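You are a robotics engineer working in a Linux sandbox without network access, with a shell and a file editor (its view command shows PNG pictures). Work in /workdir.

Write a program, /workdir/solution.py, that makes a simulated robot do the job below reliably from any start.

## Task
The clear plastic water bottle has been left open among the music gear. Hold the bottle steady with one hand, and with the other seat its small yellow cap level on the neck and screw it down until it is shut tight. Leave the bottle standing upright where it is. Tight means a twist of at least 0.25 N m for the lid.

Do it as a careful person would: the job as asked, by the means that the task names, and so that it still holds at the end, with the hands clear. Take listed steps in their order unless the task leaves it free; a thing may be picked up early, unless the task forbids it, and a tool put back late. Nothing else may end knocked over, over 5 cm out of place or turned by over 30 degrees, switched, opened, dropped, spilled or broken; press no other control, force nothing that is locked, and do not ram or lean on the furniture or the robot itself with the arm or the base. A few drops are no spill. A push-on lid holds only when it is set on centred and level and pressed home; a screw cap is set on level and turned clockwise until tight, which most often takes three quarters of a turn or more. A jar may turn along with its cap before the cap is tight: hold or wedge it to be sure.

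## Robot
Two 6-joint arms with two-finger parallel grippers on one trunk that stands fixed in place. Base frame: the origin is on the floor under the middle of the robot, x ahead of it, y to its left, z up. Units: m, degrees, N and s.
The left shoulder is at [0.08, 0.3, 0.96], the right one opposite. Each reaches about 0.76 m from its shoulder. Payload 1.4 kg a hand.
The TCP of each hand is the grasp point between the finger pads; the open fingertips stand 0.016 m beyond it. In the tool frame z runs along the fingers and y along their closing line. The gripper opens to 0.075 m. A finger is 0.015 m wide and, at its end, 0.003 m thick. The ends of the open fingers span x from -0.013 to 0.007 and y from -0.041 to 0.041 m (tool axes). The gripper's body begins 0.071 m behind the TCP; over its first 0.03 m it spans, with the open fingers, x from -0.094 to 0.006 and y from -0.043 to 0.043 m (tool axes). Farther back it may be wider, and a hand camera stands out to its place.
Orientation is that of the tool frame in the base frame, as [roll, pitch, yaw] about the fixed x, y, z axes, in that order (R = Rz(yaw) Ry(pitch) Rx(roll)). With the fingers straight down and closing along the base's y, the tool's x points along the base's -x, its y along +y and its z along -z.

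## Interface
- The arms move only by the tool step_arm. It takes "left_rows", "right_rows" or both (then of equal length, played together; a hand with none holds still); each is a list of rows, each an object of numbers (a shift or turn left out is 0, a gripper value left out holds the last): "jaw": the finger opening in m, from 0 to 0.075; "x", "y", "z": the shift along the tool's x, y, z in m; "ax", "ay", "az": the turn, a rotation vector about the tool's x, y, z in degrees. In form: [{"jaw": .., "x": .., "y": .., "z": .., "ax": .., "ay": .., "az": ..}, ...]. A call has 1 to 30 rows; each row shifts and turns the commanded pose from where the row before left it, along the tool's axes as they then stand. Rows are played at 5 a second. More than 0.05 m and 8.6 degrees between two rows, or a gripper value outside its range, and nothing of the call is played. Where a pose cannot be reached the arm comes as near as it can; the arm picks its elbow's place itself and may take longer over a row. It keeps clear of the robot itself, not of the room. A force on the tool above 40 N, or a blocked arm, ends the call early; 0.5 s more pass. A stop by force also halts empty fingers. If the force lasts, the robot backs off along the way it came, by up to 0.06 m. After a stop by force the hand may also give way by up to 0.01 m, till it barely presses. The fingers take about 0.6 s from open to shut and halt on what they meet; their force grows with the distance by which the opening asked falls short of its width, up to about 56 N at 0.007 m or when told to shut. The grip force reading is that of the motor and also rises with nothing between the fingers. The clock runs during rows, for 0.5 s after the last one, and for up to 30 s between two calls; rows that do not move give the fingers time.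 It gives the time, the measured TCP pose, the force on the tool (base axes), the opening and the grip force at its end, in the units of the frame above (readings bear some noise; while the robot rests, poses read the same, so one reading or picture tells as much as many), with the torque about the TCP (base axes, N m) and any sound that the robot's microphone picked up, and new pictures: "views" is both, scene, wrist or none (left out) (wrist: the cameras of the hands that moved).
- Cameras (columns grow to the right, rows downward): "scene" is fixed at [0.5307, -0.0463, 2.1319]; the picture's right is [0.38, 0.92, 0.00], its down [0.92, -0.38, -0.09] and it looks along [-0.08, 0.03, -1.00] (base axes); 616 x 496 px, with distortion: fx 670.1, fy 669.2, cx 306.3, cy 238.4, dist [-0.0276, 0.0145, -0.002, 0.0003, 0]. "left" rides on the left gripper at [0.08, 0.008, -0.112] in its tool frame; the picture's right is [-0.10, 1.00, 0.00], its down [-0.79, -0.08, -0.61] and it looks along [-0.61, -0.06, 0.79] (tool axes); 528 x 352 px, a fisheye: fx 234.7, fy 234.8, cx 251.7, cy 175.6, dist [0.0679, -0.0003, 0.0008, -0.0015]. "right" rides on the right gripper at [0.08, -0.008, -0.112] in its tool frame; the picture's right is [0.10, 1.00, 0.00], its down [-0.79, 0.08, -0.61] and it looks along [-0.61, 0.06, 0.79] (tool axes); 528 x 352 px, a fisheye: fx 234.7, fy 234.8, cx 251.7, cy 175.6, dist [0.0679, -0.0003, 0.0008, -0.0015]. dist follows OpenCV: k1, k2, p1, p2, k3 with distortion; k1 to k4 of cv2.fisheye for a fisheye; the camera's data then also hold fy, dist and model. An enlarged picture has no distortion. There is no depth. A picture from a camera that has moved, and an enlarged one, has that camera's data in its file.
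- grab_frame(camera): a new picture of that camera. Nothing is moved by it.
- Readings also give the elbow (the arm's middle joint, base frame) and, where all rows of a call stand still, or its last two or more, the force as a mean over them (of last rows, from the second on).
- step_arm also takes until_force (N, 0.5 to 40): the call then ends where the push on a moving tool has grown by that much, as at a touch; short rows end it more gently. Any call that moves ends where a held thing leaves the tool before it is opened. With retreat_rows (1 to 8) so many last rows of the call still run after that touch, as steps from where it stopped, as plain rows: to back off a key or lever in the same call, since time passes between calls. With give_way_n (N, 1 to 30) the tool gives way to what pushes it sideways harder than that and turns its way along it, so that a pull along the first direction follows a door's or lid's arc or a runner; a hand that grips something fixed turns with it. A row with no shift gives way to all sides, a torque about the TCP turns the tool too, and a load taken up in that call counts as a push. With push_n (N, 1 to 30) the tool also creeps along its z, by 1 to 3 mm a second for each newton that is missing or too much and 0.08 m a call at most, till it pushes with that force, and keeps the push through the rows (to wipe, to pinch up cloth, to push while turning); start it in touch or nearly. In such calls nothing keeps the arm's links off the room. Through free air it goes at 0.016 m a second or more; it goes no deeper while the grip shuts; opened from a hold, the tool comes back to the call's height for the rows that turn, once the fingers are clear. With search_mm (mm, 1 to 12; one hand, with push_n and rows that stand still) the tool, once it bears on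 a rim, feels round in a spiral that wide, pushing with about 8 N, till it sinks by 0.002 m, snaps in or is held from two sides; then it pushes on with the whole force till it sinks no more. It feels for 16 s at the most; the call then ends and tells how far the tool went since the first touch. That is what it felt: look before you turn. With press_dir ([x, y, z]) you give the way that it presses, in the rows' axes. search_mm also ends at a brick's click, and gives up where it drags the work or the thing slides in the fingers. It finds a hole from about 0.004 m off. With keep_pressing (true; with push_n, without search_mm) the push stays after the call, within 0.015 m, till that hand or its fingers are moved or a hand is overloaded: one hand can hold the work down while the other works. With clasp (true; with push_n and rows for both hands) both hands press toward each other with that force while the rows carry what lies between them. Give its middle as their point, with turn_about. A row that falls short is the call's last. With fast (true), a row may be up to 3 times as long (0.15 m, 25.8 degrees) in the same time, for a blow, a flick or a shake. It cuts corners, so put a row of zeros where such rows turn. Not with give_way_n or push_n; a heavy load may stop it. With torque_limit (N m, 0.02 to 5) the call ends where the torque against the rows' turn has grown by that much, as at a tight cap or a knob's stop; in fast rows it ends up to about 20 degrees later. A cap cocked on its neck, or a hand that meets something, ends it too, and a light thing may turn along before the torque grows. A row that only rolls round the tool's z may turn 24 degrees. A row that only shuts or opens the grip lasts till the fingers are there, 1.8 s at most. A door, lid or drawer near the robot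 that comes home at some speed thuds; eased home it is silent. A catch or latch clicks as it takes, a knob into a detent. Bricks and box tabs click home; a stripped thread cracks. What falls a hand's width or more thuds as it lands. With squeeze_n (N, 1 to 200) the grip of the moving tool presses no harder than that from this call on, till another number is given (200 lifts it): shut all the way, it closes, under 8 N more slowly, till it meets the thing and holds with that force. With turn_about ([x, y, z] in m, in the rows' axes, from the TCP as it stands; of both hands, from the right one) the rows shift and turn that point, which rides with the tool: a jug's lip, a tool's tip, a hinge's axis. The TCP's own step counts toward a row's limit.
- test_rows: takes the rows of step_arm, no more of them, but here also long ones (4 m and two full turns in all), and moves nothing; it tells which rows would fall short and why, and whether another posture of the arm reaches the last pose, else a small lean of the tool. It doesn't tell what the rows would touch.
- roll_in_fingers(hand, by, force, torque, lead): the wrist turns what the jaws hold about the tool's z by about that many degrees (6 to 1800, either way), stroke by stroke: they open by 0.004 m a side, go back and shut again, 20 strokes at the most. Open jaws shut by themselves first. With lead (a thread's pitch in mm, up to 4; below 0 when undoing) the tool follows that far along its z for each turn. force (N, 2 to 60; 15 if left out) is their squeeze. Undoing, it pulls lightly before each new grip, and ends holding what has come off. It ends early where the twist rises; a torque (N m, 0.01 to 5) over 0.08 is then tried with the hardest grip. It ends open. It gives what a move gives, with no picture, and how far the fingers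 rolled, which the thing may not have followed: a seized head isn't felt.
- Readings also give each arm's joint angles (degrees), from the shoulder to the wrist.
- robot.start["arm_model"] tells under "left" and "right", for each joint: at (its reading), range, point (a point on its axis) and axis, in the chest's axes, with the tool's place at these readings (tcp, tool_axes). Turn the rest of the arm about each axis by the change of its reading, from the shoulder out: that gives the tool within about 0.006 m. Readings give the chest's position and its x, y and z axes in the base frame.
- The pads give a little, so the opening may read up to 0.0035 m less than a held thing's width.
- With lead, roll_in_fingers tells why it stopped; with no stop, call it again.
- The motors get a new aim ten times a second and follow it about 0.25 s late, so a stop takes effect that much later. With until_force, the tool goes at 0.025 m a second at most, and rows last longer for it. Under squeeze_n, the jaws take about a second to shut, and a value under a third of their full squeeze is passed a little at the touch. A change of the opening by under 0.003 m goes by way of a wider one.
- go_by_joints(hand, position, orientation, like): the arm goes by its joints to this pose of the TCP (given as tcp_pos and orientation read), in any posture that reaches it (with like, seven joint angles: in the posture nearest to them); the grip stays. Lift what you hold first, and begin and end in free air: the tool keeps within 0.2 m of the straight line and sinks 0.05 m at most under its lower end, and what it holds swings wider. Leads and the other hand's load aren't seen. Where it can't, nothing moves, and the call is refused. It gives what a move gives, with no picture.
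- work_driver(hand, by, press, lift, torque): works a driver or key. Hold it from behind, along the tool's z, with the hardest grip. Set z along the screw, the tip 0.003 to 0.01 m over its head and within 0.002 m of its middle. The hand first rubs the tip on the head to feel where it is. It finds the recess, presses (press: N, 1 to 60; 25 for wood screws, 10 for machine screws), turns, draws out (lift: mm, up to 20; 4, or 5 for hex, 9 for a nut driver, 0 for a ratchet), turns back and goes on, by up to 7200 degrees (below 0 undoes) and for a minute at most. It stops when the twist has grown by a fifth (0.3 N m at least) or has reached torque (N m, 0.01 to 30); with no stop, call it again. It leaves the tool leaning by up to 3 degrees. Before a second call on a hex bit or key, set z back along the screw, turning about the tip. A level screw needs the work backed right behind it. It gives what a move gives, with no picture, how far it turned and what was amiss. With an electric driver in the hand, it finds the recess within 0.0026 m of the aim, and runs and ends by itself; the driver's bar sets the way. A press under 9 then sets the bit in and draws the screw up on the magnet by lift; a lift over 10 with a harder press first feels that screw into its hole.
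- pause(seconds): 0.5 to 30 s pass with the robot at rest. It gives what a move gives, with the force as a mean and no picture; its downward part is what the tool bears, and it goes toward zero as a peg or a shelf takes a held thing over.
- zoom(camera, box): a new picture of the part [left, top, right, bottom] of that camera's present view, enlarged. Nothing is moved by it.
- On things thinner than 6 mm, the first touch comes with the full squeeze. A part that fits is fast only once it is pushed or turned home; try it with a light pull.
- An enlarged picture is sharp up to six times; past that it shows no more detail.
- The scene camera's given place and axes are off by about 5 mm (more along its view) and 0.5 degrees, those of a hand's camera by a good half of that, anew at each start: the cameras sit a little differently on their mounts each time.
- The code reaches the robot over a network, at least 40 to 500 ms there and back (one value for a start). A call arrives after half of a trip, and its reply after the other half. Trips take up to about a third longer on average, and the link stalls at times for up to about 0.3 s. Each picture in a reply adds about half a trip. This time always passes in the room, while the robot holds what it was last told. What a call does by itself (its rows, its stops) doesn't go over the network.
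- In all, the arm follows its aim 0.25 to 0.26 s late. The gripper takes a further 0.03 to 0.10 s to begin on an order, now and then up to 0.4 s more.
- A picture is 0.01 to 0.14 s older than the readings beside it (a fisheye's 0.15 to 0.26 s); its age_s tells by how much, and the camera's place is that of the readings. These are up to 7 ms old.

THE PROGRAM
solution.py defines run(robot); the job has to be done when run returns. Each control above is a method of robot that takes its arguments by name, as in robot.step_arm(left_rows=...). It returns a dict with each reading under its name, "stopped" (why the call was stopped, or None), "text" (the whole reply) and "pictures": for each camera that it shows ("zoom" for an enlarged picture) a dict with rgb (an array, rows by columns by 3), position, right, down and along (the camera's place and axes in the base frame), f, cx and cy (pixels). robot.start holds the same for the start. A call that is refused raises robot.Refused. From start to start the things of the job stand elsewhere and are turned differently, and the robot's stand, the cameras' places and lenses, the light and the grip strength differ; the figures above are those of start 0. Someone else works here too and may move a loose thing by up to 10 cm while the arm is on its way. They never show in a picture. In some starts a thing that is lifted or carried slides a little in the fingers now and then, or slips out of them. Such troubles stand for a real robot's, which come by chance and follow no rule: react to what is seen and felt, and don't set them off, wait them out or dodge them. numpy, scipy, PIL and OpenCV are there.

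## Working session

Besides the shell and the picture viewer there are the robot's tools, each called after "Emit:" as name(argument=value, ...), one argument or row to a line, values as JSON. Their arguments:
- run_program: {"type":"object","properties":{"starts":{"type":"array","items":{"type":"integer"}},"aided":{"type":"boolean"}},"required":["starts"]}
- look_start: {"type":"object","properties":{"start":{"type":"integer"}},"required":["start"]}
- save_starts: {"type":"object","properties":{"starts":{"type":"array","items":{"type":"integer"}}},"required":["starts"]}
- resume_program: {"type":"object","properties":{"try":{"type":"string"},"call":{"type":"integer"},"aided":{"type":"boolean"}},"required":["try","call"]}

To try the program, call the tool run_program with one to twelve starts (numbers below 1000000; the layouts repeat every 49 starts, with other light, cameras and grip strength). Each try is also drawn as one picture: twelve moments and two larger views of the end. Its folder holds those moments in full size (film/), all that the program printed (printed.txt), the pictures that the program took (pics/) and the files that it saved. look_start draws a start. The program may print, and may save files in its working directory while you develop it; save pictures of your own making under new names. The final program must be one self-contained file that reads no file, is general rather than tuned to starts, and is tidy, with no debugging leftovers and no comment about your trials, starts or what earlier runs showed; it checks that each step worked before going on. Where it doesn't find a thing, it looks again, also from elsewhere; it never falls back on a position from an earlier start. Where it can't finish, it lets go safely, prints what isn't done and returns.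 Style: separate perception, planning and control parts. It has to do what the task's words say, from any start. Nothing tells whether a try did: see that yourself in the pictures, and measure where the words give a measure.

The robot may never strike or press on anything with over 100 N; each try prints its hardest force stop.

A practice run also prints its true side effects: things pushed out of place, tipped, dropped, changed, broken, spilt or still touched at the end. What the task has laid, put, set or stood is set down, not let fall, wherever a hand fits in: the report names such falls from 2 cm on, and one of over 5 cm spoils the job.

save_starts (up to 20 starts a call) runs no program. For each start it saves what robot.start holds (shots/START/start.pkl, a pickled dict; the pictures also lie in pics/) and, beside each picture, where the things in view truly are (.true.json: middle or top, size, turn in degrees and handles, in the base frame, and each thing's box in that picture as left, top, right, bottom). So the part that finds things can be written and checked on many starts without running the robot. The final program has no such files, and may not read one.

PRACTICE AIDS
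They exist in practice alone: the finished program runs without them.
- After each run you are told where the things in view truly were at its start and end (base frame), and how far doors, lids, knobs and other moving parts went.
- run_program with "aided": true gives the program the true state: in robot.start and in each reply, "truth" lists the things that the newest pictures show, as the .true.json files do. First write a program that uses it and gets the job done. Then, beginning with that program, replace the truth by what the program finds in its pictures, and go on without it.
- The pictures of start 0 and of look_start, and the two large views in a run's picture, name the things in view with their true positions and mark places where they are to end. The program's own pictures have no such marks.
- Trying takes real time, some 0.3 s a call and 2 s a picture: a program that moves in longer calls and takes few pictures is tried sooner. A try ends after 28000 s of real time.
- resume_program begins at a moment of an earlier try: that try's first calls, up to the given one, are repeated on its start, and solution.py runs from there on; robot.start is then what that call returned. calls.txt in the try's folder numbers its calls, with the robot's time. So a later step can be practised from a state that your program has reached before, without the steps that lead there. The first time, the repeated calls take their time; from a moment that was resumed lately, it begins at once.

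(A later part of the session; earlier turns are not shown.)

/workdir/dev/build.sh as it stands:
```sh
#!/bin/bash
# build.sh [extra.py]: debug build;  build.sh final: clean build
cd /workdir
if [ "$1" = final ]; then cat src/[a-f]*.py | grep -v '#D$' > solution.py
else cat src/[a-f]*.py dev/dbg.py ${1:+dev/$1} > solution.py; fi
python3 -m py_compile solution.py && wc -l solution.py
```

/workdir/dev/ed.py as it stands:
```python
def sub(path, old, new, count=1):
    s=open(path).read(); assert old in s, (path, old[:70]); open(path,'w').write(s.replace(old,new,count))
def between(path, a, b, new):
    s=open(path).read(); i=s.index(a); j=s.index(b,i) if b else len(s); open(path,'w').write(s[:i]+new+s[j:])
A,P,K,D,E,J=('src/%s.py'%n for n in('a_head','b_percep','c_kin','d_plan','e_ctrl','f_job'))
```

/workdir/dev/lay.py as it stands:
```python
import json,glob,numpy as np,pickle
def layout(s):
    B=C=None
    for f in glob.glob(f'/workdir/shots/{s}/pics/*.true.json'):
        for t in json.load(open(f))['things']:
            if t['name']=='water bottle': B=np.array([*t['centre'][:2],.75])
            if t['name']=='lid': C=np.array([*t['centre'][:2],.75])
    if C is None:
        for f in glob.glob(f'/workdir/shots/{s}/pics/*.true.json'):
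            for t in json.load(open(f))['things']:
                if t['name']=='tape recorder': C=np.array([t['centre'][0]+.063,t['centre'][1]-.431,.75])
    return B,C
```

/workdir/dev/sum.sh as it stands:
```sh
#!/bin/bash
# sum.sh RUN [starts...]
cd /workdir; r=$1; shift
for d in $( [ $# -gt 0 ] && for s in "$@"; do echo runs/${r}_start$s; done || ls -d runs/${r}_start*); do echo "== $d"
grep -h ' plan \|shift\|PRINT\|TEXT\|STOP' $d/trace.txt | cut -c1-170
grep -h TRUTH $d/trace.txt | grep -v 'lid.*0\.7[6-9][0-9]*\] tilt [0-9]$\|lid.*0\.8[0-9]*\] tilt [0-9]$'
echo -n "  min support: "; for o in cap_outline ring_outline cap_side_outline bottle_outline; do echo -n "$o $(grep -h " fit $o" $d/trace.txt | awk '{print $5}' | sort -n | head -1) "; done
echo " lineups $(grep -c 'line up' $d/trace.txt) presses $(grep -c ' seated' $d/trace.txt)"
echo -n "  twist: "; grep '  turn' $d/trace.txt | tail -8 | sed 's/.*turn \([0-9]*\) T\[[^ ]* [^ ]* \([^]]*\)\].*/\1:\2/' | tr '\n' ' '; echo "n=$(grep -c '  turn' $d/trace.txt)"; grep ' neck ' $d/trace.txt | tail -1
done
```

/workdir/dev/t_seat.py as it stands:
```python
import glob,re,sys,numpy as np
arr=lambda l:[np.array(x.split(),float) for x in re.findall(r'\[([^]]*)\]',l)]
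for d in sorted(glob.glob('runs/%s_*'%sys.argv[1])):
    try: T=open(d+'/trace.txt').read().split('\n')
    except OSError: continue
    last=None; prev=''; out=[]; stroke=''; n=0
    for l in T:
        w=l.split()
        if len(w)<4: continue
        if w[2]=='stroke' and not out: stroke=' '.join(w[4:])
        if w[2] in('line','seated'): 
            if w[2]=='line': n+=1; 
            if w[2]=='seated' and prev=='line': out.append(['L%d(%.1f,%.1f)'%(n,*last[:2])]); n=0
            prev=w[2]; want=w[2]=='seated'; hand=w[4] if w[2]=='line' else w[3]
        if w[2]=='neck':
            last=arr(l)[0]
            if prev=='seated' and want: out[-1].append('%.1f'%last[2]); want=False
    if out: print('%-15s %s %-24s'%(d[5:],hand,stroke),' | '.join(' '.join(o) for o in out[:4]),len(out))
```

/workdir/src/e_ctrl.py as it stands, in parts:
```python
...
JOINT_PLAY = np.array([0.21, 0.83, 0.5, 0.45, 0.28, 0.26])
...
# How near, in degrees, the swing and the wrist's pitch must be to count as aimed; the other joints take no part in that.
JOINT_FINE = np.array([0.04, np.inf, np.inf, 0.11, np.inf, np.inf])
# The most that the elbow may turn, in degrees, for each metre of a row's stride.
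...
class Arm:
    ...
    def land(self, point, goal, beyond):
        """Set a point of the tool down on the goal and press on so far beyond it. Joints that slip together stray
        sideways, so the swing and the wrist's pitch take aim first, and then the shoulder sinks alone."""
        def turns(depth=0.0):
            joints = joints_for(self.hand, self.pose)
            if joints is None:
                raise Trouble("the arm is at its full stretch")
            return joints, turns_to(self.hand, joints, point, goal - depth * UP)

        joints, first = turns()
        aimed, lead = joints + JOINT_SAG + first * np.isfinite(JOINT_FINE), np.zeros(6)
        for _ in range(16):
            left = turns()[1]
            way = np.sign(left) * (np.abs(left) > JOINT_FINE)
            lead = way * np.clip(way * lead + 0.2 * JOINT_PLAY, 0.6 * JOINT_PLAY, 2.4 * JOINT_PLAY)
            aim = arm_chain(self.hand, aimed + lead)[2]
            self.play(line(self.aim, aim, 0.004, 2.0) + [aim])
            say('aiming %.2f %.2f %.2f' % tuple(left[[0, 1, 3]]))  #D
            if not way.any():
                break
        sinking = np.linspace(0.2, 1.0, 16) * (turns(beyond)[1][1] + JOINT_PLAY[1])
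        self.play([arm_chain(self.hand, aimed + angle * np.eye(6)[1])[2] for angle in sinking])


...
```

Emit:
resume_program(
  try="030_start24",
  call=115,
)

```text
start 24: the program ran to its end; ended at 437 s after 266 calls; force stops 0; side effects: water is still touched; water/cap is still touched; picture: runs/040_start24/film.png
truly, at the start (base frame, m): water bottle middle [0.59, -0.136, 0.856], turned -29.0 degrees; tape record key middle [0.479, 0.306, 0.793], slid to -0.0 (shut 0.0, open 0.002); tape play key middle [0.501, 0.284, 0.793], slid to -0.0 (shut 0.0, open 0.002); tape rewind key middle [0.524, 0.261, 0.793], slid to -0.0 (shut 0.0, open 0.002); cassette middle [0.389, 0.403, 0.756], turned -37.0 degrees; tape stop key middle [0.547, 0.238, 0.793], slid to -0.0 (shut 0.0, open 0.002); tape recorder lid middle [0.57, 0.33, 0.807], turned to -0.0 degrees (shut 0.0, open 100.0); cassette middle [0.456, 0.47, 0.756], turned -46.0 degrees; tape recorder middle [0.587, 0.346, 0.778], turned -45.0 degrees; sponge middle [0.265, 0.506, 0.766]; cassette middle [0.523, 0.537, 0.756], turned -55.0 degrees; rechargeable battery middle [0.304, 0.575, 0.757], turned -5.0 degrees; marker pen middle [0.696, 0.265, 0.759], turned 40.0 degrees; velvet record brush middle [0.665, 0.127, 0.763], turned -35.0 degrees; rechargeable battery middle [0.324, 0.621, 0.757], turned -35.0 degrees; lid middle [0.651, -0.085, 0.756], turned -45.0 degrees
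truly, at the end (base frame, m): water bottle middle [0.588, -0.137, 0.857], turned -29.0 degrees; lid middle [0.591, -0.138, 0.978], turned 26.0 degrees; speed switch middle [0.853, -0.059, 0.806], slid to 0.0 (shut 0.0, open 0.03); velvet record brush middle [0.665, 0.127, 0.763], turned -35.0 degrees; record player start key middle [0.923, -0.117, 0.802], slid to -0.0 (shut 0.0, open 0.002); record player volume knob middle [0.949, -0.143, 0.808], turned to -140.0 degrees (shut -140.0, open 140.0); platter middle [0.904, 0.055, 0.807], turned to -0.0 degrees (shut 0.0, open 360.0); tape stop key middle [0.547, 0.238, 0.793], slid to -0.0 (shut 0.0, open 0.002); record player middle [0.926, 0.021, 0.804], turned -45.0 degrees; tape rewind key middle [0.524, 0.261, 0.793], slid to -0.0 (shut 0.0, open 0.002); marker pen middle [0.696, 0.265, 0.759], turned 40.0 degrees; tape play key middle [0.501, 0.284, 0.793], slid to -0.0 (shut 0.0, open 0.002); tonearm middle [1.025, -0.036, 0.848], turned to 13.9 degrees (shut 14.0, open -2.0)
truly, parts that move: tape record key slides from 0 (shut) to 2 (open) mm: -0 at the start, -0 to -0 on the way, -0 at the end; tape play key slides from 0 (shut) to 2 (open) mm: -0 at the start, -0 to -0 on the way, -0 at the end; tape rewind key slides from 0 (shut) to 2 (open) mm: -0 at the start, -0 to -0 on the way, -0 at the end; tape stop key slides from 0 (shut) to 2 (open) mm: -0 at the start, -0 to -0 on the way, -0 at the end; tape recorder lid turns from 0 (shut) to 100 (open) degrees: -0 at the start, -0 to -0 on the way, -0 at the end; speed switch slides from 0 (shut) to 30 (open) mm: 0 at the start, 0 to 0 on the way, 0 at the end; record player start key slides from 0 (shut) to 2 (open) mm: -0 at the start, -0 to -0 on the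 way, -0 at the end; record player volume knob turns from -140 (shut) to 140 (open) degrees: -140 at the start, -140 to -140 on the way, -140 at the end
calls 266 clock 436.2
```

```bash
cd /workdir; grep 'RESULT\|TROUBLE' runs/040_start24/trace.txt | cut -c1-230; grep -c aiming runs/040_start24/trace.txt;  grep -c 'line up' runs/040_start24/trace.txt; grep -c 'seated' runs/040_start24/trace.txt
```

```text
 20 162.8 RESULT 0.5 [0.9 0.2 218.9] [1.9 0.6 213.7]
 36 180.5 RESULT -1.0 [-0.3 -0.2 217.9] [0.0 0.0 206.7]
 64 210.9 RESULT 2.0 [-0.3 0.1 218.1] [2.8 0.4 213.2]
 83 230.9 RESULT 0.0 [-1.0 0.9 220.8] [0.0 0.0 207.1]
108 261.5 RESULT -2.5 [0.1 0.9 220.1] [0.0 -0.0 207.7]
131 286.5 RESULT 0.5 [0.5 -0.0 217.6] [0.0 0.0 206.7]
154 312.8 RESULT -1.0 [-0.0 2.1 218.1] [0.6 -1.5 212.5]
178 338.5 RESULT 2.0 [1.0 -1.6 217.1] [1.8 2.1 213.1]
210 374.1 RESULT 0.0 [-0.0 1.9 217.9] [0.0 -0.0 206.8]
226 391.5 RESULT -2.5 [0.0 0.7 220.7] [-0.6 -3.4 212.9]
243 409.7 RESULT 0.5 [1.3 -0.3 217.2] [0.0 -0.0 206.5]
262 432.5 RESULT -1.0 [-0.0 0.9 218.0] [0.1 -1.5 212.8]
98
13
14
```

```bash
cd /workdir && grep -v ' fit \|rest' runs/040_start24/trace.txt | cut -c1-150 | sed -n '1,60p'
```

```text
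  7 150.6 anchored [-0.1 -1.0 0.8]
 10 151.7 neck [-1.2 0.4 226.9] [0.1 -0.1] h [12.1 -1.8 9.0] | 
 10 151.7 stroke 65.000 az 69 lean 55 slack 24
 11 153.6 line up   r p[592.9 -132.0 984.3] e[0.1 0.1 6.5] miss[1.4 -0.5 -1.8] 0.2 F[-1 1 1] T[-0.02 0.05 -0.06] g30.8 el37
 14 154.8 neck [0.9 0.2 218.9] [0.0 -0.2] h [12.1 -1.2 8.5] | 
 14 154.8 SNAP
 15 156.7 aiming -0.04 0.56 0.41
 16 157.7 aiming 0.02 0.65 -0.07
 17 161.6 seated    r p[593.5 -131.3 978.5] e[0.7 1.1 14.3]  F[-5 0 1] T[-0.08 0.09 -0.06] g30.8 el37
 20 162.8 neck [1.9 0.6 213.7] [0.9 -0.1] h [12.1 -1.6 8.5] | 
 20 162.8 RESULT 0.5 [0.9 0.2 218.9] [1.9 0.6 213.7]
 24 166.2 neck [2.3 1.0 220.5] [0.9 -0.1] h [12.2 -1.8 8.7] | 
 24 166.2 stroke 65.000 az 69 lean 55 slack 25
 25 168.7 line up   r p[591.1 -132.0 984.6] e[-0.3 -0.2 -7.1] miss[-0.2 0.2 -0.9] 0.3 F[7 0 2] T[0.04 0.08 0.02] g30.8 el38
 28 169.9 neck [-0.3 -0.2 217.9] [0.4 0.0] h [12.1 -2.1 8.8] | 
 28 169.9 SNAP
 29 171.8 aiming -0.15 0.48 0.31
 30 172.8 aiming -0.00 0.41 -0.29
 31 173.9 aiming -0.09 0.47 -0.13
 32 175.0 aiming -0.01 0.54 -0.01
 33 179.3 seated    r p[591.4 -133.5 972.8] e[-0.2 -0.2 7.1]  F[-3 -0 1] T[-0.07 -0.11 -0.04] g30.8 el38
 36 180.5 neck [-0.5 -1.0 206.7] [1.3 1.1] h [12.5 -1.9 9.2] | 
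 36 180.5 RESULT -1.0 [-0.3 -0.2 217.9] [0.0 0.0 206.7]
 40 184.6 neck [-1.2 -0.8 213.2] [1.8 1.2] h [12.8 -1.5 8.8] | 
 40 184.6 stroke 65.000 az 69 lean 55 slack 24
 41 186.9 line up   r p[592.3 -133.0 985.4] e[-0.2 0.5 -8.6] miss[0.1 -0.7 -1.6] 0.5 F[8 1 2] T[-0.09 0.04 0.00] g30.8 el37
 44 188.0 neck [-0.3 0.1 218.1] [0.4 0.6] h [12.6 -1.7 8.8] | 
 44 188.0 SNAP
 45 189.9 aiming 0.09 0.58 -0.16
 46 191.0 aiming -0.08 0.32 0.18
 47 192.1 aiming 0.06 0.53 -0.27
 48 193.1 aiming -0.10 0.81 0.54
 49 194.2 aiming 0.08 0.67 -0.28
 50 195.2 aiming -0.03 0.72 0.47
 51 196.3 aiming 0.04 0.70 -0.25
 52 197.4 aiming -0.01 0.73 0.35
 53 198.4 aiming 0.01 0.32 -0.34
 54 199.5 aiming 0.02 0.57 0.58
 55 200.6 aiming 0.01 0.34 -0.43
 56 201.6 aiming 0.03 0.41 0.41
 57 202.7 aiming 0.02 0.18 -0.50
 58 203.7 aiming 0.06 0.56 0.25
 59 204.8 aiming -0.13 0.47 -0.50
 60 205.9 aiming 0.08 0.70 0.58
 61 209.7 seated    r p[594.2 -131.5 979.0] e[0.4 0.4 12.9]  F[-8 -0 -1] T[-0.02 0.00 -0.04] g30.8 el37
 64 210.9 neck [2.8 0.4 213.2] [1.3 1.3] h [12.9 -1.8 9.3] | 
 64 210.9 RESULT 2.0 [-0.3 0.1 218.1] [2.8 0.4 213.2]
 68 214.6 neck [2.3 0.9 219.9] [1.1 0.6] h [12.7 -2.0 9.2] | 
 68 214.6 stroke 67.500 az 72 lean 56 slack 19
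 69 216.3 line up   r p[590.9 -132.5 987.1] e[-1.2 0.9 4.3] miss[-0.0 -0.4 0.5] 0.2 F[-5 1 -2] T[-0.04 -0.03 -0.06] g30.8 el34
 72 217.4 neck [-1.0 0.9 220.8] [-0.4 -0.2] h [13.2 -1.3 9.5] | 
 72 217.4 SNAP
 73 219.3 aiming -0.20 0.83 0.09
 74 220.4 aiming -0.01 0.91 -0.16
 75 221.7 aiming -0.06 0.70 0.36
 76 222.7 aiming -0.05 0.21 -0.34
 77 223.8 aiming 0.07 0.87 0.41
 78 224.9 aiming -0.06 0.22 -0.61
 79 225.9 aiming -0.02 0.74 0.01
 80 229.8 seated    r p[591.3 -134.1 972.3] e[-1.2 0.2 4.8]  F[-4 0 -1] T[-0.13 -0.10 -0.05] g30.8 el34
```

```bash
cd /workdir && cat dev/t_m2.py; python3 dev/t_m2.py 2>&1 | tail -60 | cut -c1-200
```

```text
import sys,time; sys.path.insert(0,'dev')
def say(*a,**k): pass
for f in ('a_head','b_percep','c_kin','d_plan'): exec(open(f'src/{f}.py').read())
from lay import layout
def d(p,cap,foot):
    T=p.pose(upright(cap)); j=joints_for(p.hand,T)
    return '%s az%4.0f b%3.0f s%2.0f sl%3.0f room%3.0f'%(p.hand[0],p.azimuth,p.bank,p.short*1e3,slack(p.hand,T)*1e3,bottle_room(p.hand,T,foot)*1e3)
for s in range(49):
    foot,C=layout(s); D=Desk(C,foot,{})
    w,p=D.plan_pick(C)
    if w<.02:
        t=time.time(); v,q=D.plan_shift(); spot=D.plan_spot(q,lambda way:True) if w<ENOUGH and v>=max(w+.002,SCANT) else None
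        print('%2d'%s,np.round(foot[:2],3),np.round(C[:2],3),'w%3.0f'%(w*1e3),d(p,C,foot),*(('| shift',d(q,C,foot),np.round((spot-C)[:2]*1e3),'->',d(D.plan_pick(spot)[1],spot,foot),'%.1fs'%(time.time()-t)) if spot is not None else []))
 5 [0.589 0.135] [0.651 0.057] w 12 l az  28 b  0 s-1 sl  5 room 14 | shift r az  44 b  0 s-1 sl 17 room 24 [ -9. -34.] -> l az   5 b  0 s-1 sl 42 room 32 0.6s
 6 [0.532 0.054] [0.686 0.021] w 16 l az -49 b  0 s-1 sl  8 room 19
 8 [0.597 0.065] [0.686 0.021] w-16 l az   6 b  0 s-1 sl  1 room-15 | shift r az  30 b 12 s-1 sl  5 room 11 [-95. -55.] -> l az  13 b  0 s-1 sl 29 room 31 0.4s
13 [0.494 0.064] [0.686 0.021] w 19 l az -47 b  0 s-1 sl 11 room 21
16 [0.532 0.054] [0.686 0.021] w 16 l az -49 b  0 s-1 sl  8 room 19
17 [0.467 0.074] [0.686 0.021] w 19 l az -47 b  0 s-1 sl 11 room 20
19 [0.611 0.055] [0.686 0.021] w-25 l az   6 b  0 s-1 sl  1 room-25 | shift r az  37 b 12 s 4 sl  2 room  5 [-95. -55.] -> l az  13 b  0 s-1 sl 29 room 31 0.3s
20 [ 0.582 -0.117] [ 0.651 -0.085] w-13 r az -35 b  0 s-1 sl  1 room-12 | shift l az -41 b-12 s 4 sl  3 room  4 [ 0. 85.] -> r az   4 b  0 s-1 sl 34 room 31 0.5s
24 [ 0.59  -0.136] [ 0.651 -0.085] w -8 r az -35 b  0 s-1 sl  1 room -7 | shift l az -33 b-12 s-1 sl  5 room 12 [16. 58.] -> r az  -3 b  0 s-1 sl 25 room 31 0.5s
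27 [0.584 0.044] [ 0.651 -0.014] w 19 r az  63 b  0 s-1 sl 17 room 20
28 [ 0.548 -0.001] [ 0.651 -0.014] w 14 r az  66 b  0 s-1 sl 12 room 15
30 [0.473 0.083] [0.686 0.021] w 14 r az  27 b  0 s-1 sl  6 room 87
33 [0.581 0.018] [0.651 0.057] w 10 l az -72 b  0 s-1 sl  5 room 11
39 [0.561 0.109] [0.686 0.021] w 16 l az   1 b  0 s-1 sl  8 room 16
41 [0.545 0.107] [0.686 0.021] w 14 r az  27 b  0 s-1 sl  6 room 62
```

```bash
cd /workdir && python3 - <<'EOF'
import sys; sys.path.insert(0,'dev')
from ed import *
sub(E,'[0.04, np.inf, np.inf, 0.11, np.inf, np.inf]','[0.045, np.inf, np.inf, 0.15, np.inf, np.inf]')
sub(E,'''        for _ in range(16):
            left''','''        for _ in range(20):
            left''')
sub(E,'way * lead + 0.2 * JOINT_PLAY, 0.6 * JOINT_PLAY, 2.4','way * lead + 0.2 * JOINT_PLAY, 0.25 * JOINT_PLAY, 2.4')
EOF
dev/build.sh
```

```text
1557 solution.py
```

Emit:
run_program(
  starts=[20,33,19,5],
  aided=true,
)

```text
start 20: the program ran to its end; ended at 542 s after 321 calls; force stops 0; side effects: none; picture: runs/041_start20/film.png
truly, at the start (base frame, m): water bottle middle [0.582, -0.117, 0.856], turned 126.0 degrees; tape record key middle [0.479, 0.306, 0.793], slid to -0.0 (shut 0.0, open 0.002); tape play key middle [0.501, 0.284, 0.793], slid to -0.0 (shut 0.0, open 0.002); tape rewind key middle [0.524, 0.261, 0.793], slid to -0.0 (shut 0.0, open 0.002); cassette middle [0.389, 0.403, 0.756], turned -37.0 degrees; tape stop key middle [0.547, 0.238, 0.793], slid to -0.0 (shut 0.0, open 0.002); tape recorder lid middle [0.57, 0.33, 0.807], turned to -0.0 degrees (shut 0.0, open 100.0); cassette middle [0.456, 0.47, 0.756], turned -46.0 degrees; tape recorder middle [0.587, 0.346, 0.778], turned -45.0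 degrees; sponge middle [0.265, 0.506, 0.766]; cassette middle [0.523, 0.537, 0.756], turned -55.0 degrees; rechargeable battery middle [0.304, 0.575, 0.757], turned -5.0 degrees; marker pen middle [0.696, 0.265, 0.759], turned 40.0 degrees; velvet record brush middle [0.665, 0.127, 0.763], turned -35.0 degrees; rechargeable battery middle [0.324, 0.621, 0.757], turned -35.0 degrees; lid middle [0.651, -0.085, 0.756], turned -45.0 degrees
truly, at the end (base frame, m): water bottle middle [0.581, -0.121, 0.856], turned 123.0 degrees; lid middle [0.581, -0.121, 0.96], turned 97.0 degrees; tape record key middle [0.479, 0.306, 0.793], slid to -0.0 (shut 0.0, open 0.002); tape play key middle [0.501, 0.284, 0.793], slid to -0.0 (shut 0.0, open 0.002); tape rewind key middle [0.524, 0.261, 0.793], slid to -0.0 (shut 0.0, open 0.002); tape stop key middle [0.547, 0.238, 0.793], slid to -0.0 (shut 0.0, open 0.002); tape recorder lid middle [0.57, 0.33, 0.807], turned to -0.0 degrees (shut 0.0, open 100.0); cassette middle [0.389, 0.403, 0.756], turned -37.0 degrees; tape recorder middle [0.587, 0.346, 0.778], turned -45.0 degrees; cassette middle [0.456, 0.47, 0.756], turned -46.0 degrees; sponge middle [0.265, 0.506, 0.766]; velvet record brush middle [0.665, 0.127, 0.763], turned -35.0 degrees
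truly, parts that move: tape record key slides from 0 (shut) to 2 (open) mm: -0 at the start, -0 to -0 on the way, -0 at the end; tape play key slides from 0 (shut) to 2 (open) mm: -0 at the start, -0 to -0 on the way, -0 at the end; tape rewind key slides from 0 (shut) to 2 (open) mm: -0 at the start, -0 to -0 on the way, -0 at the end; tape stop key slides from 0 (shut) to 2 (open) mm: -0 at the start, -0 to -0 on the way, -0 at the end; tape recorder lid turns from 0 (shut) to 100 (open) degrees: -0 at the start, -0 to -0 on the way, -0 at the end; speed switch slides from 0 (shut) to 30 (open) mm: 0 at the start, 0 to 0 on the way, 0 at the end; platter turns from 0 (shut) to 360 (open) degrees: -0 at the start, -0 to -0 on the way, -0 at the end; record player start key slides from 0 (shut) to 2 (open) mm: -0 at the start, -0 to -0 on the way, -0 at the end
Setback: the fingers missed the cap.
Setback: the hand does not get to the cap.
The cap is screwed on tight.
The bottle stands free.
calls 321 clock 540.8

start 33: the program ran to its end; ended at 285 s after 208 calls; force stops 0; side effects: none; picture: runs/041_start33/film.png
truly, at the start (base frame, m): water bottle middle [0.581, 0.018, 0.856], turned -87.0 degrees; tape play key middle [0.501, 0.425, 0.793], slid to -0.0 (shut 0.0, open 0.002); tape rewind key middle [0.524, 0.402, 0.793], slid to -0.0 (shut 0.0, open 0.002); tape record key middle [0.479, 0.448, 0.793], slid to -0.0 (shut 0.0, open 0.002); tape stop key middle [0.547, 0.38, 0.793], slid to -0.0 (shut 0.0, open 0.002); tape recorder lid middle [0.57, 0.471, 0.807], turned to -0.0 degrees (shut 0.0, open 100.0); cassette middle [0.389, 0.544, 0.756], turned -37.0 degrees; tape recorder middle [0.587, 0.488, 0.778], turned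 -45.0 degrees; velvet record brush middle [0.665, 0.269, 0.763], turned -35.0 degrees; cassette middle [0.456, 0.612, 0.756], turned -46.0 degrees; marker pen middle [0.696, 0.407, 0.759], turned 40.0 degrees; lid middle [0.651, 0.057, 0.756], turned -45.0 degrees; top desk drawers desk drawer middle [0.46, 0.29, 0.504], slid to 0.0 (shut 0.0, open 0.385); sponge middle [0.265, 0.647, 0.766]; cassette middle [0.523, 0.679, 0.756], turned -55.0 degrees; rechargeable battery middle [0.304, 0.716, 0.757], turned -5.0 degrees
truly, at the end (base frame, m): water bottle middle [0.581, 0.017, 0.856], turned -87.0 degrees; lid middle [0.581, 0.017, 0.96], turned 100.0 degrees; tape rewind key middle [0.524, 0.402, 0.793], slid to -0.0 (shut 0.0, open 0.002); tape play key middle [0.501, 0.425, 0.793], slid to -0.0 (shut 0.0, open 0.002); tape stop key middle [0.547, 0.38, 0.793], slid to -0.0 (shut 0.0, open 0.002); tape record key middle [0.479, 0.448, 0.793], slid to -0.0 (shut 0.0, open 0.002); tape recorder lid middle [0.57, 0.471, 0.807], turned to -0.0 degrees (shut 0.0, open 100.0); cassette middle [0.389, 0.544, 0.756], turned -37.0 degrees; velvet record brush middle [0.665, 0.269, 0.763], turned -35.0 degrees; tape recorder middle [0.587, 0.488, 0.778], turned -45.0 degrees
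truly, parts that move: tape play key slides from 0 (shut) to 2 (open) mm: -0 at the start, -0 to -0 on the way, -0 at the end; tape rewind key slides from 0 (shut) to 2 (open) mm: -0 at the start, -0 to -0 on the way, -0 at the end; tape record key slides from 0 (shut) to 2 (open) mm: -0 at the start, -0 to -0 on the way, -0 at the end; tape stop key slides from 0 (shut) to 2 (open) mm: -0 at the start, -0 to -0 on the way, -0 at the end; tape recorder lid turns from 0 (shut) to 100 (open) degrees: -0 at the start, -0 to -0 on the way, -0 at the end; top desk drawers desk drawer slides from 0 (shut) to 385 (open) mm: 0 at the start, 0 to 0 on the way, 0 at the end; platter turns from 0 (shut) to 360 (open) degrees: -0 at the start, -0 to -0 on the way, -0 at the end; speed switch slides from 0 (shut) to 30 (open) mm: 0 at the start, 0 to 0 on the way, 0 at the end
The cap is screwed on tight.
The bottle stands free.
calls 208 clock 284.8

start 19: the program ran to its end; ended at 361 s after 298 calls; force stops 0; side effects: none; picture: runs/041_start19/film.png
truly, at the start (base frame, m): water bottle middle [0.611, 0.055, 0.856], turned 135.0 degrees; tape record key middle [0.514, 0.412, 0.793], slid to -0.0 (shut 0.0, open 0.002); tape play key middle [0.537, 0.39, 0.793], slid to -0.0 (shut 0.0, open 0.002); tape rewind key middle [0.559, 0.367, 0.793], slid to -0.0 (shut 0.0, open 0.002); tape stop key middle [0.582, 0.344, 0.793], slid to -0.0 (shut 0.0, open 0.002); cassette middle [0.424, 0.509, 0.756], turned -37.0 degrees; tape recorder lid middle [0.606, 0.436, 0.807], turned to -0.0 degrees (shut 0.0, open 100.0); tape recorder middle [0.622, 0.453, 0.778], turned -45.0 degrees; cassette middle [0.491, 0.576, 0.756], turned -46.0 degrees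; velvet record brush middle [0.7, 0.233, 0.763], turned -35.0 degrees; sponge middle [0.301, 0.612, 0.766]; marker pen middle [0.732, 0.371, 0.759], turned 40.0 degrees; top desk drawers desk drawer middle [0.495, 0.255, 0.504], slid to 0.0 (shut 0.0, open 0.385); cassette middle [0.559, 0.643, 0.756], turned -55.0 degrees; rechargeable battery middle [0.34, 0.681, 0.757], turned -5.0 degrees; lid middle [0.686, 0.021, 0.756], turned -45.0 degrees
truly, at the end (base frame, m): water bottle middle [0.613, 0.055, 0.856], turned 128.0 degrees; lid middle [0.613, 0.055, 0.96], turned 12.0 degrees; tape record key middle [0.514, 0.412, 0.793], slid to -0.0 (shut 0.0, open 0.002); tape play key middle [0.537, 0.39, 0.793], slid to -0.0 (shut 0.0, open 0.002); tape rewind key middle [0.559, 0.367, 0.793], slid to -0.0 (shut 0.0, open 0.002); tape stop key middle [0.582, 0.344, 0.793], slid to -0.0 (shut 0.0, open 0.002); tape recorder lid middle [0.606, 0.436, 0.807], turned to -0.0 degrees (shut 0.0, open 100.0); cassette middle [0.424, 0.509, 0.756], turned -37.0 degrees; tape recorder middle [0.622, 0.453, 0.778], turned -45.0 degrees
truly, parts that move: tape record key slides from 0 (shut) to 2 (open) mm: -0 at the start, -0 to -0 on the way, -0 at the end; tape play key slides from 0 (shut) to 2 (open) mm: -0 at the start, -0 to -0 on the way, -0 at the end; tape rewind key slides from 0 (shut) to 2 (open) mm: -0 at the start, -0 to -0 on the way, -0 at the end; tape stop key slides from 0 (shut) to 2 (open) mm: -0 at the start, -0 to -0 on the way, -0 at the end; tape recorder lid turns from 0 (shut) to 100 (open) degrees: -0 at the start, -0 to -0 on the way, -0 at the end; top desk drawers desk drawer slides from 0 (shut) to 385 (open) mm: 0 at the start, 0 to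 0 on the way, 0 at the end; platter turns from 0 (shut) to 360 (open) degrees: -0 at the start, -0 to -0 on the way, -0 at the end; tonearm turns from 14 (shut) to -2 (open) degrees: 13.9 at the start, 13.9 to 13.9 on the way, 13.9 at the end
Setback: the cap lies too far for this pinch of the right hand.
Setback: the cap lies too far for this pinch of the right hand.
The cap is screwed on tight.
The bottle stands free.
calls 298 clock 360.5

start 5: the program ran to its end; ended at 260 s after 189 calls; force stops 0; side effects: none; picture: runs/041_start5/film.png
truly, at the start (base frame, m): water bottle middle [0.589, 0.135, 0.856], turned -74.0 degrees; tape play key middle [0.501, 0.425, 0.793], slid to -0.0 (shut 0.0, open 0.002); tape rewind key middle [0.524, 0.402, 0.793], slid to -0.0 (shut 0.0, open 0.002); tape record key middle [0.479, 0.448, 0.793], slid to -0.0 (shut 0.0, open 0.002); tape stop key middle [0.547, 0.38, 0.793], slid to -0.0 (shut 0.0, open 0.002); tape recorder lid middle [0.57, 0.471, 0.807], turned to -0.0 degrees (shut 0.0, open 100.0); cassette middle [0.389, 0.544, 0.756], turned -37.0 degrees; tape recorder middle [0.587, 0.488, 0.778], turned -45.0 degrees; velvet record brush middle [0.665, 0.269, 0.763], turned -35.0 degrees; cassette middle [0.456, 0.612, 0.756], turned -46.0 degrees; marker pen middle [0.696, 0.407, 0.759], turned 40.0 degrees; lid middle [0.651, 0.057, 0.756], turned -45.0 degrees; top desk drawers desk drawer middle [0.46, 0.29, 0.504], slid to 0.0 (shut 0.0, open 0.385); sponge middle [0.265, 0.647, 0.766]; cassette middle [0.523, 0.679, 0.756], turned -55.0 degrees; rechargeable battery middle [0.304, 0.716, 0.757], turned -5.0 degrees
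truly, at the end (base frame, m): water bottle middle [0.592, 0.133, 0.856], turned -76.0 degrees; lid middle [0.592, 0.133, 0.96], turned 13.0 degrees; tape play key middle [0.501, 0.425, 0.793], slid to -0.0 (shut 0.0, open 0.002); tape record key middle [0.479, 0.448, 0.793], slid to -0.0 (shut 0.0, open 0.002); tape recorder lid middle [0.57, 0.471, 0.807], turned to -0.0 degrees (shut 0.0, open 100.0); velvet record brush middle [0.665, 0.269, 0.763], turned -35.0 degrees; cassette middle [0.389, 0.544, 0.756], turned -37.0 degrees; tape recorder middle [0.587, 0.488, 0.778], turned -45.0 degrees
truly, parts that move: tape play key slides from 0 (shut) to 2 (open) mm: -0 at the start, -0 to -0 on the way, -0 at the end; tape rewind key slides from 0 (shut) to 2 (open) mm: -0 at the start, -0 to -0 on the way, -0 at the end; tape record key slides from 0 (shut) to 2 (open) mm: -0 at the start, -0 to -0 on the way, -0 at the end; tape stop key slides from 0 (shut) to 2 (open) mm: -0 at the start, -0 to -0 on the way, -0 at the end; tape recorder lid turns from 0 (shut) to 100 (open) degrees: -0 at the start, -0 to -0 on the way, -0 at the end; top desk drawers desk drawer slides from 0 (shut) to 385 (open) mm: 0 at the start, 0 to 0 on the way, 0 at the end; platter turns from 0 (shut) to 360 (open) degrees: -0 at the start, -0 to -0 on the way, -0 at the end; tonearm turns from 14 (shut) to -2 (open) degrees: 13.9 at the start, 13.9 to 13.9 on the way, 13.9 at the end
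The cap is screwed on tight.
The bottle stands free.
calls 189 clock 259.4
```

```bash
cd /workdir; dev/sum.sh 041; python3 dev/t_seat.py 041
```

```text
== runs/041_start19
 16  17.4 plan -0.022 Pinch(left az8 l54 b0)
 24  21.9 shift 0.003 Pinch(right az40 l54 b12) [586.5 -35.0 750.0]
 33  32.6 PRINT Setback: the cap lies too far for this pinch of the right hand.
 40  39.4 plan -0.022 Pinch(left az8 l54 b0)
 48  43.6 shift -0.005 Pinch(right az32 l54 b12) [586.5 -35.0 750.0]
 66  65.3 PRINT Setback: the cap lies too far for this pinch of the right hand.
 76  77.4 plan -0.022 Pinch(left az8 l54 b0)
 84  81.8 shift -0.008 Pinch(right az30 l54 b12) [586.5 -35.0 750.0]
120 129.5 plan 0.029 Pinch(left az15 l54 b0)
297 360.5 PRINT The cap is screwed on tight.
298 360.5 PRINT The bottle stands free.
  min support: cap_outline 0.786 ring_outline 0.675 cap_side_outline 0.706 bottle_outline 0.727  lineups 2 presses 2
  twist: 65:0.09 7:0.20 14:0.29 22:0.38 29:0.44 36:0.51 43:0.57 51:0.66 n=40
286 340.5 neck [0.5 -1.2 203.7] [0.7 0.3] h [11.2 -1.2 12.9] | w[614 56 857] y128 t1 l[615 57 960] y11 t1
== runs/041_start20
 16  22.2 plan -0.015 Pinch(right az-33 l54 b0)
 24  31.9 shift -0.006 Pinch(left az-35 l54 b-12) [658.5 -1.7 750.0]
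 46  70.7 PRINT Setback: the fingers missed the cap.
 61  91.7 plan -0.016 Pinch(right az59 l54 b0)
 69 101.3 shift -0.009 Pinch(left az-52 l54 b-12) [647.8 11.0 750.0]
112 172.3 plan 0.030 Pinch(right az17 l54 b0)
226 368.6 PRINT Setback: the hand does not get to the cap.
320 540.8 PRINT The cap is screwed on tight.
321 540.8 PRINT The bottle stands free.
 46  70.7 TRUTH lid [0.651, -0.085, 0.756] -> [0.642, -0.095, 0.756] tilt 0
  min support: cap_outline 0.800 ring_outline 0.738 cap_side_outline 0.553 bottle_outline 0.752  lineups 2 presses 1
  twist: 16:0.07 23:0.13 31:0.05 39:0.16 47:0.32 54:0.40 62:0.47 70:0.81 n=36
309 512.9 neck [1.5 0.2 203.7] [-0.7 -0.6] h [7.1 -2.4 14.2] | w[580 -119 857] y123 t1 l[579 -116 961] y96 t1
== runs/041_start33
 21  22.1 plan 0.008 Pinch(left az-70 l54 b0)
 28  27.5 shift 0.009 Pinch(left az-45 l54 b-12) None
207 284.8 PRINT The cap is screwed on tight.
208 284.8 PRINT The bottle stands free.
  min support: cap_outline 0.869 ring_outline 0.727 cap_side_outline 0.741 bottle_outline 0.739  lineups 2 presses 1
  twist: 52:0.14 60:0.08 68:0.11 8:0.22 15:0.32 22:0.51 30:0.63 38:0.63 n=37
196 263.4 neck [1.2 -1.5 203.5] [0.8 -0.3] h [9.5 -0.4 11.9] | w[581 17 857] y-88 t0 l[581 18 960] y100 t0
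== runs/041_start5
 18  18.3 plan 0.013 Pinch(left az25 l54 b0)
188 259.4 PRINT The cap is screwed on tight.
189 259.4 PRINT The bottle stands free.
  min support: cap_outline 0.857 ring_outline 0.802 cap_side_outline 0.678 bottle_outline 0.715  lineups 2 presses 1
  twist: 31:0.12 39:0.05 47:0.12 54:0.35 62:0.52 70:0.50 8:0.58 16:0.79 n=38
177 239.0 neck [1.6 -0.5 203.7] [-0.1 0.8] h [9.5 1.3 12.7] | w[592 135 857] y-76 t1 l[593 137 960] y13 t1
041_start19     l az -11 lean 54 slack 42  L2(0.3,0.2) 209.9 206.2 1
041_start20     r az 72 lean 55 slack 21   L2(-0.4,0.4) 207.6 1
041_start33     l az -12 lean 53 slack 45  L2(-0.9,0.5) 206.4 1
041_start5      l az -4 lean 55 slack 99   L2(-0.1,0.1) 206.7 1
```

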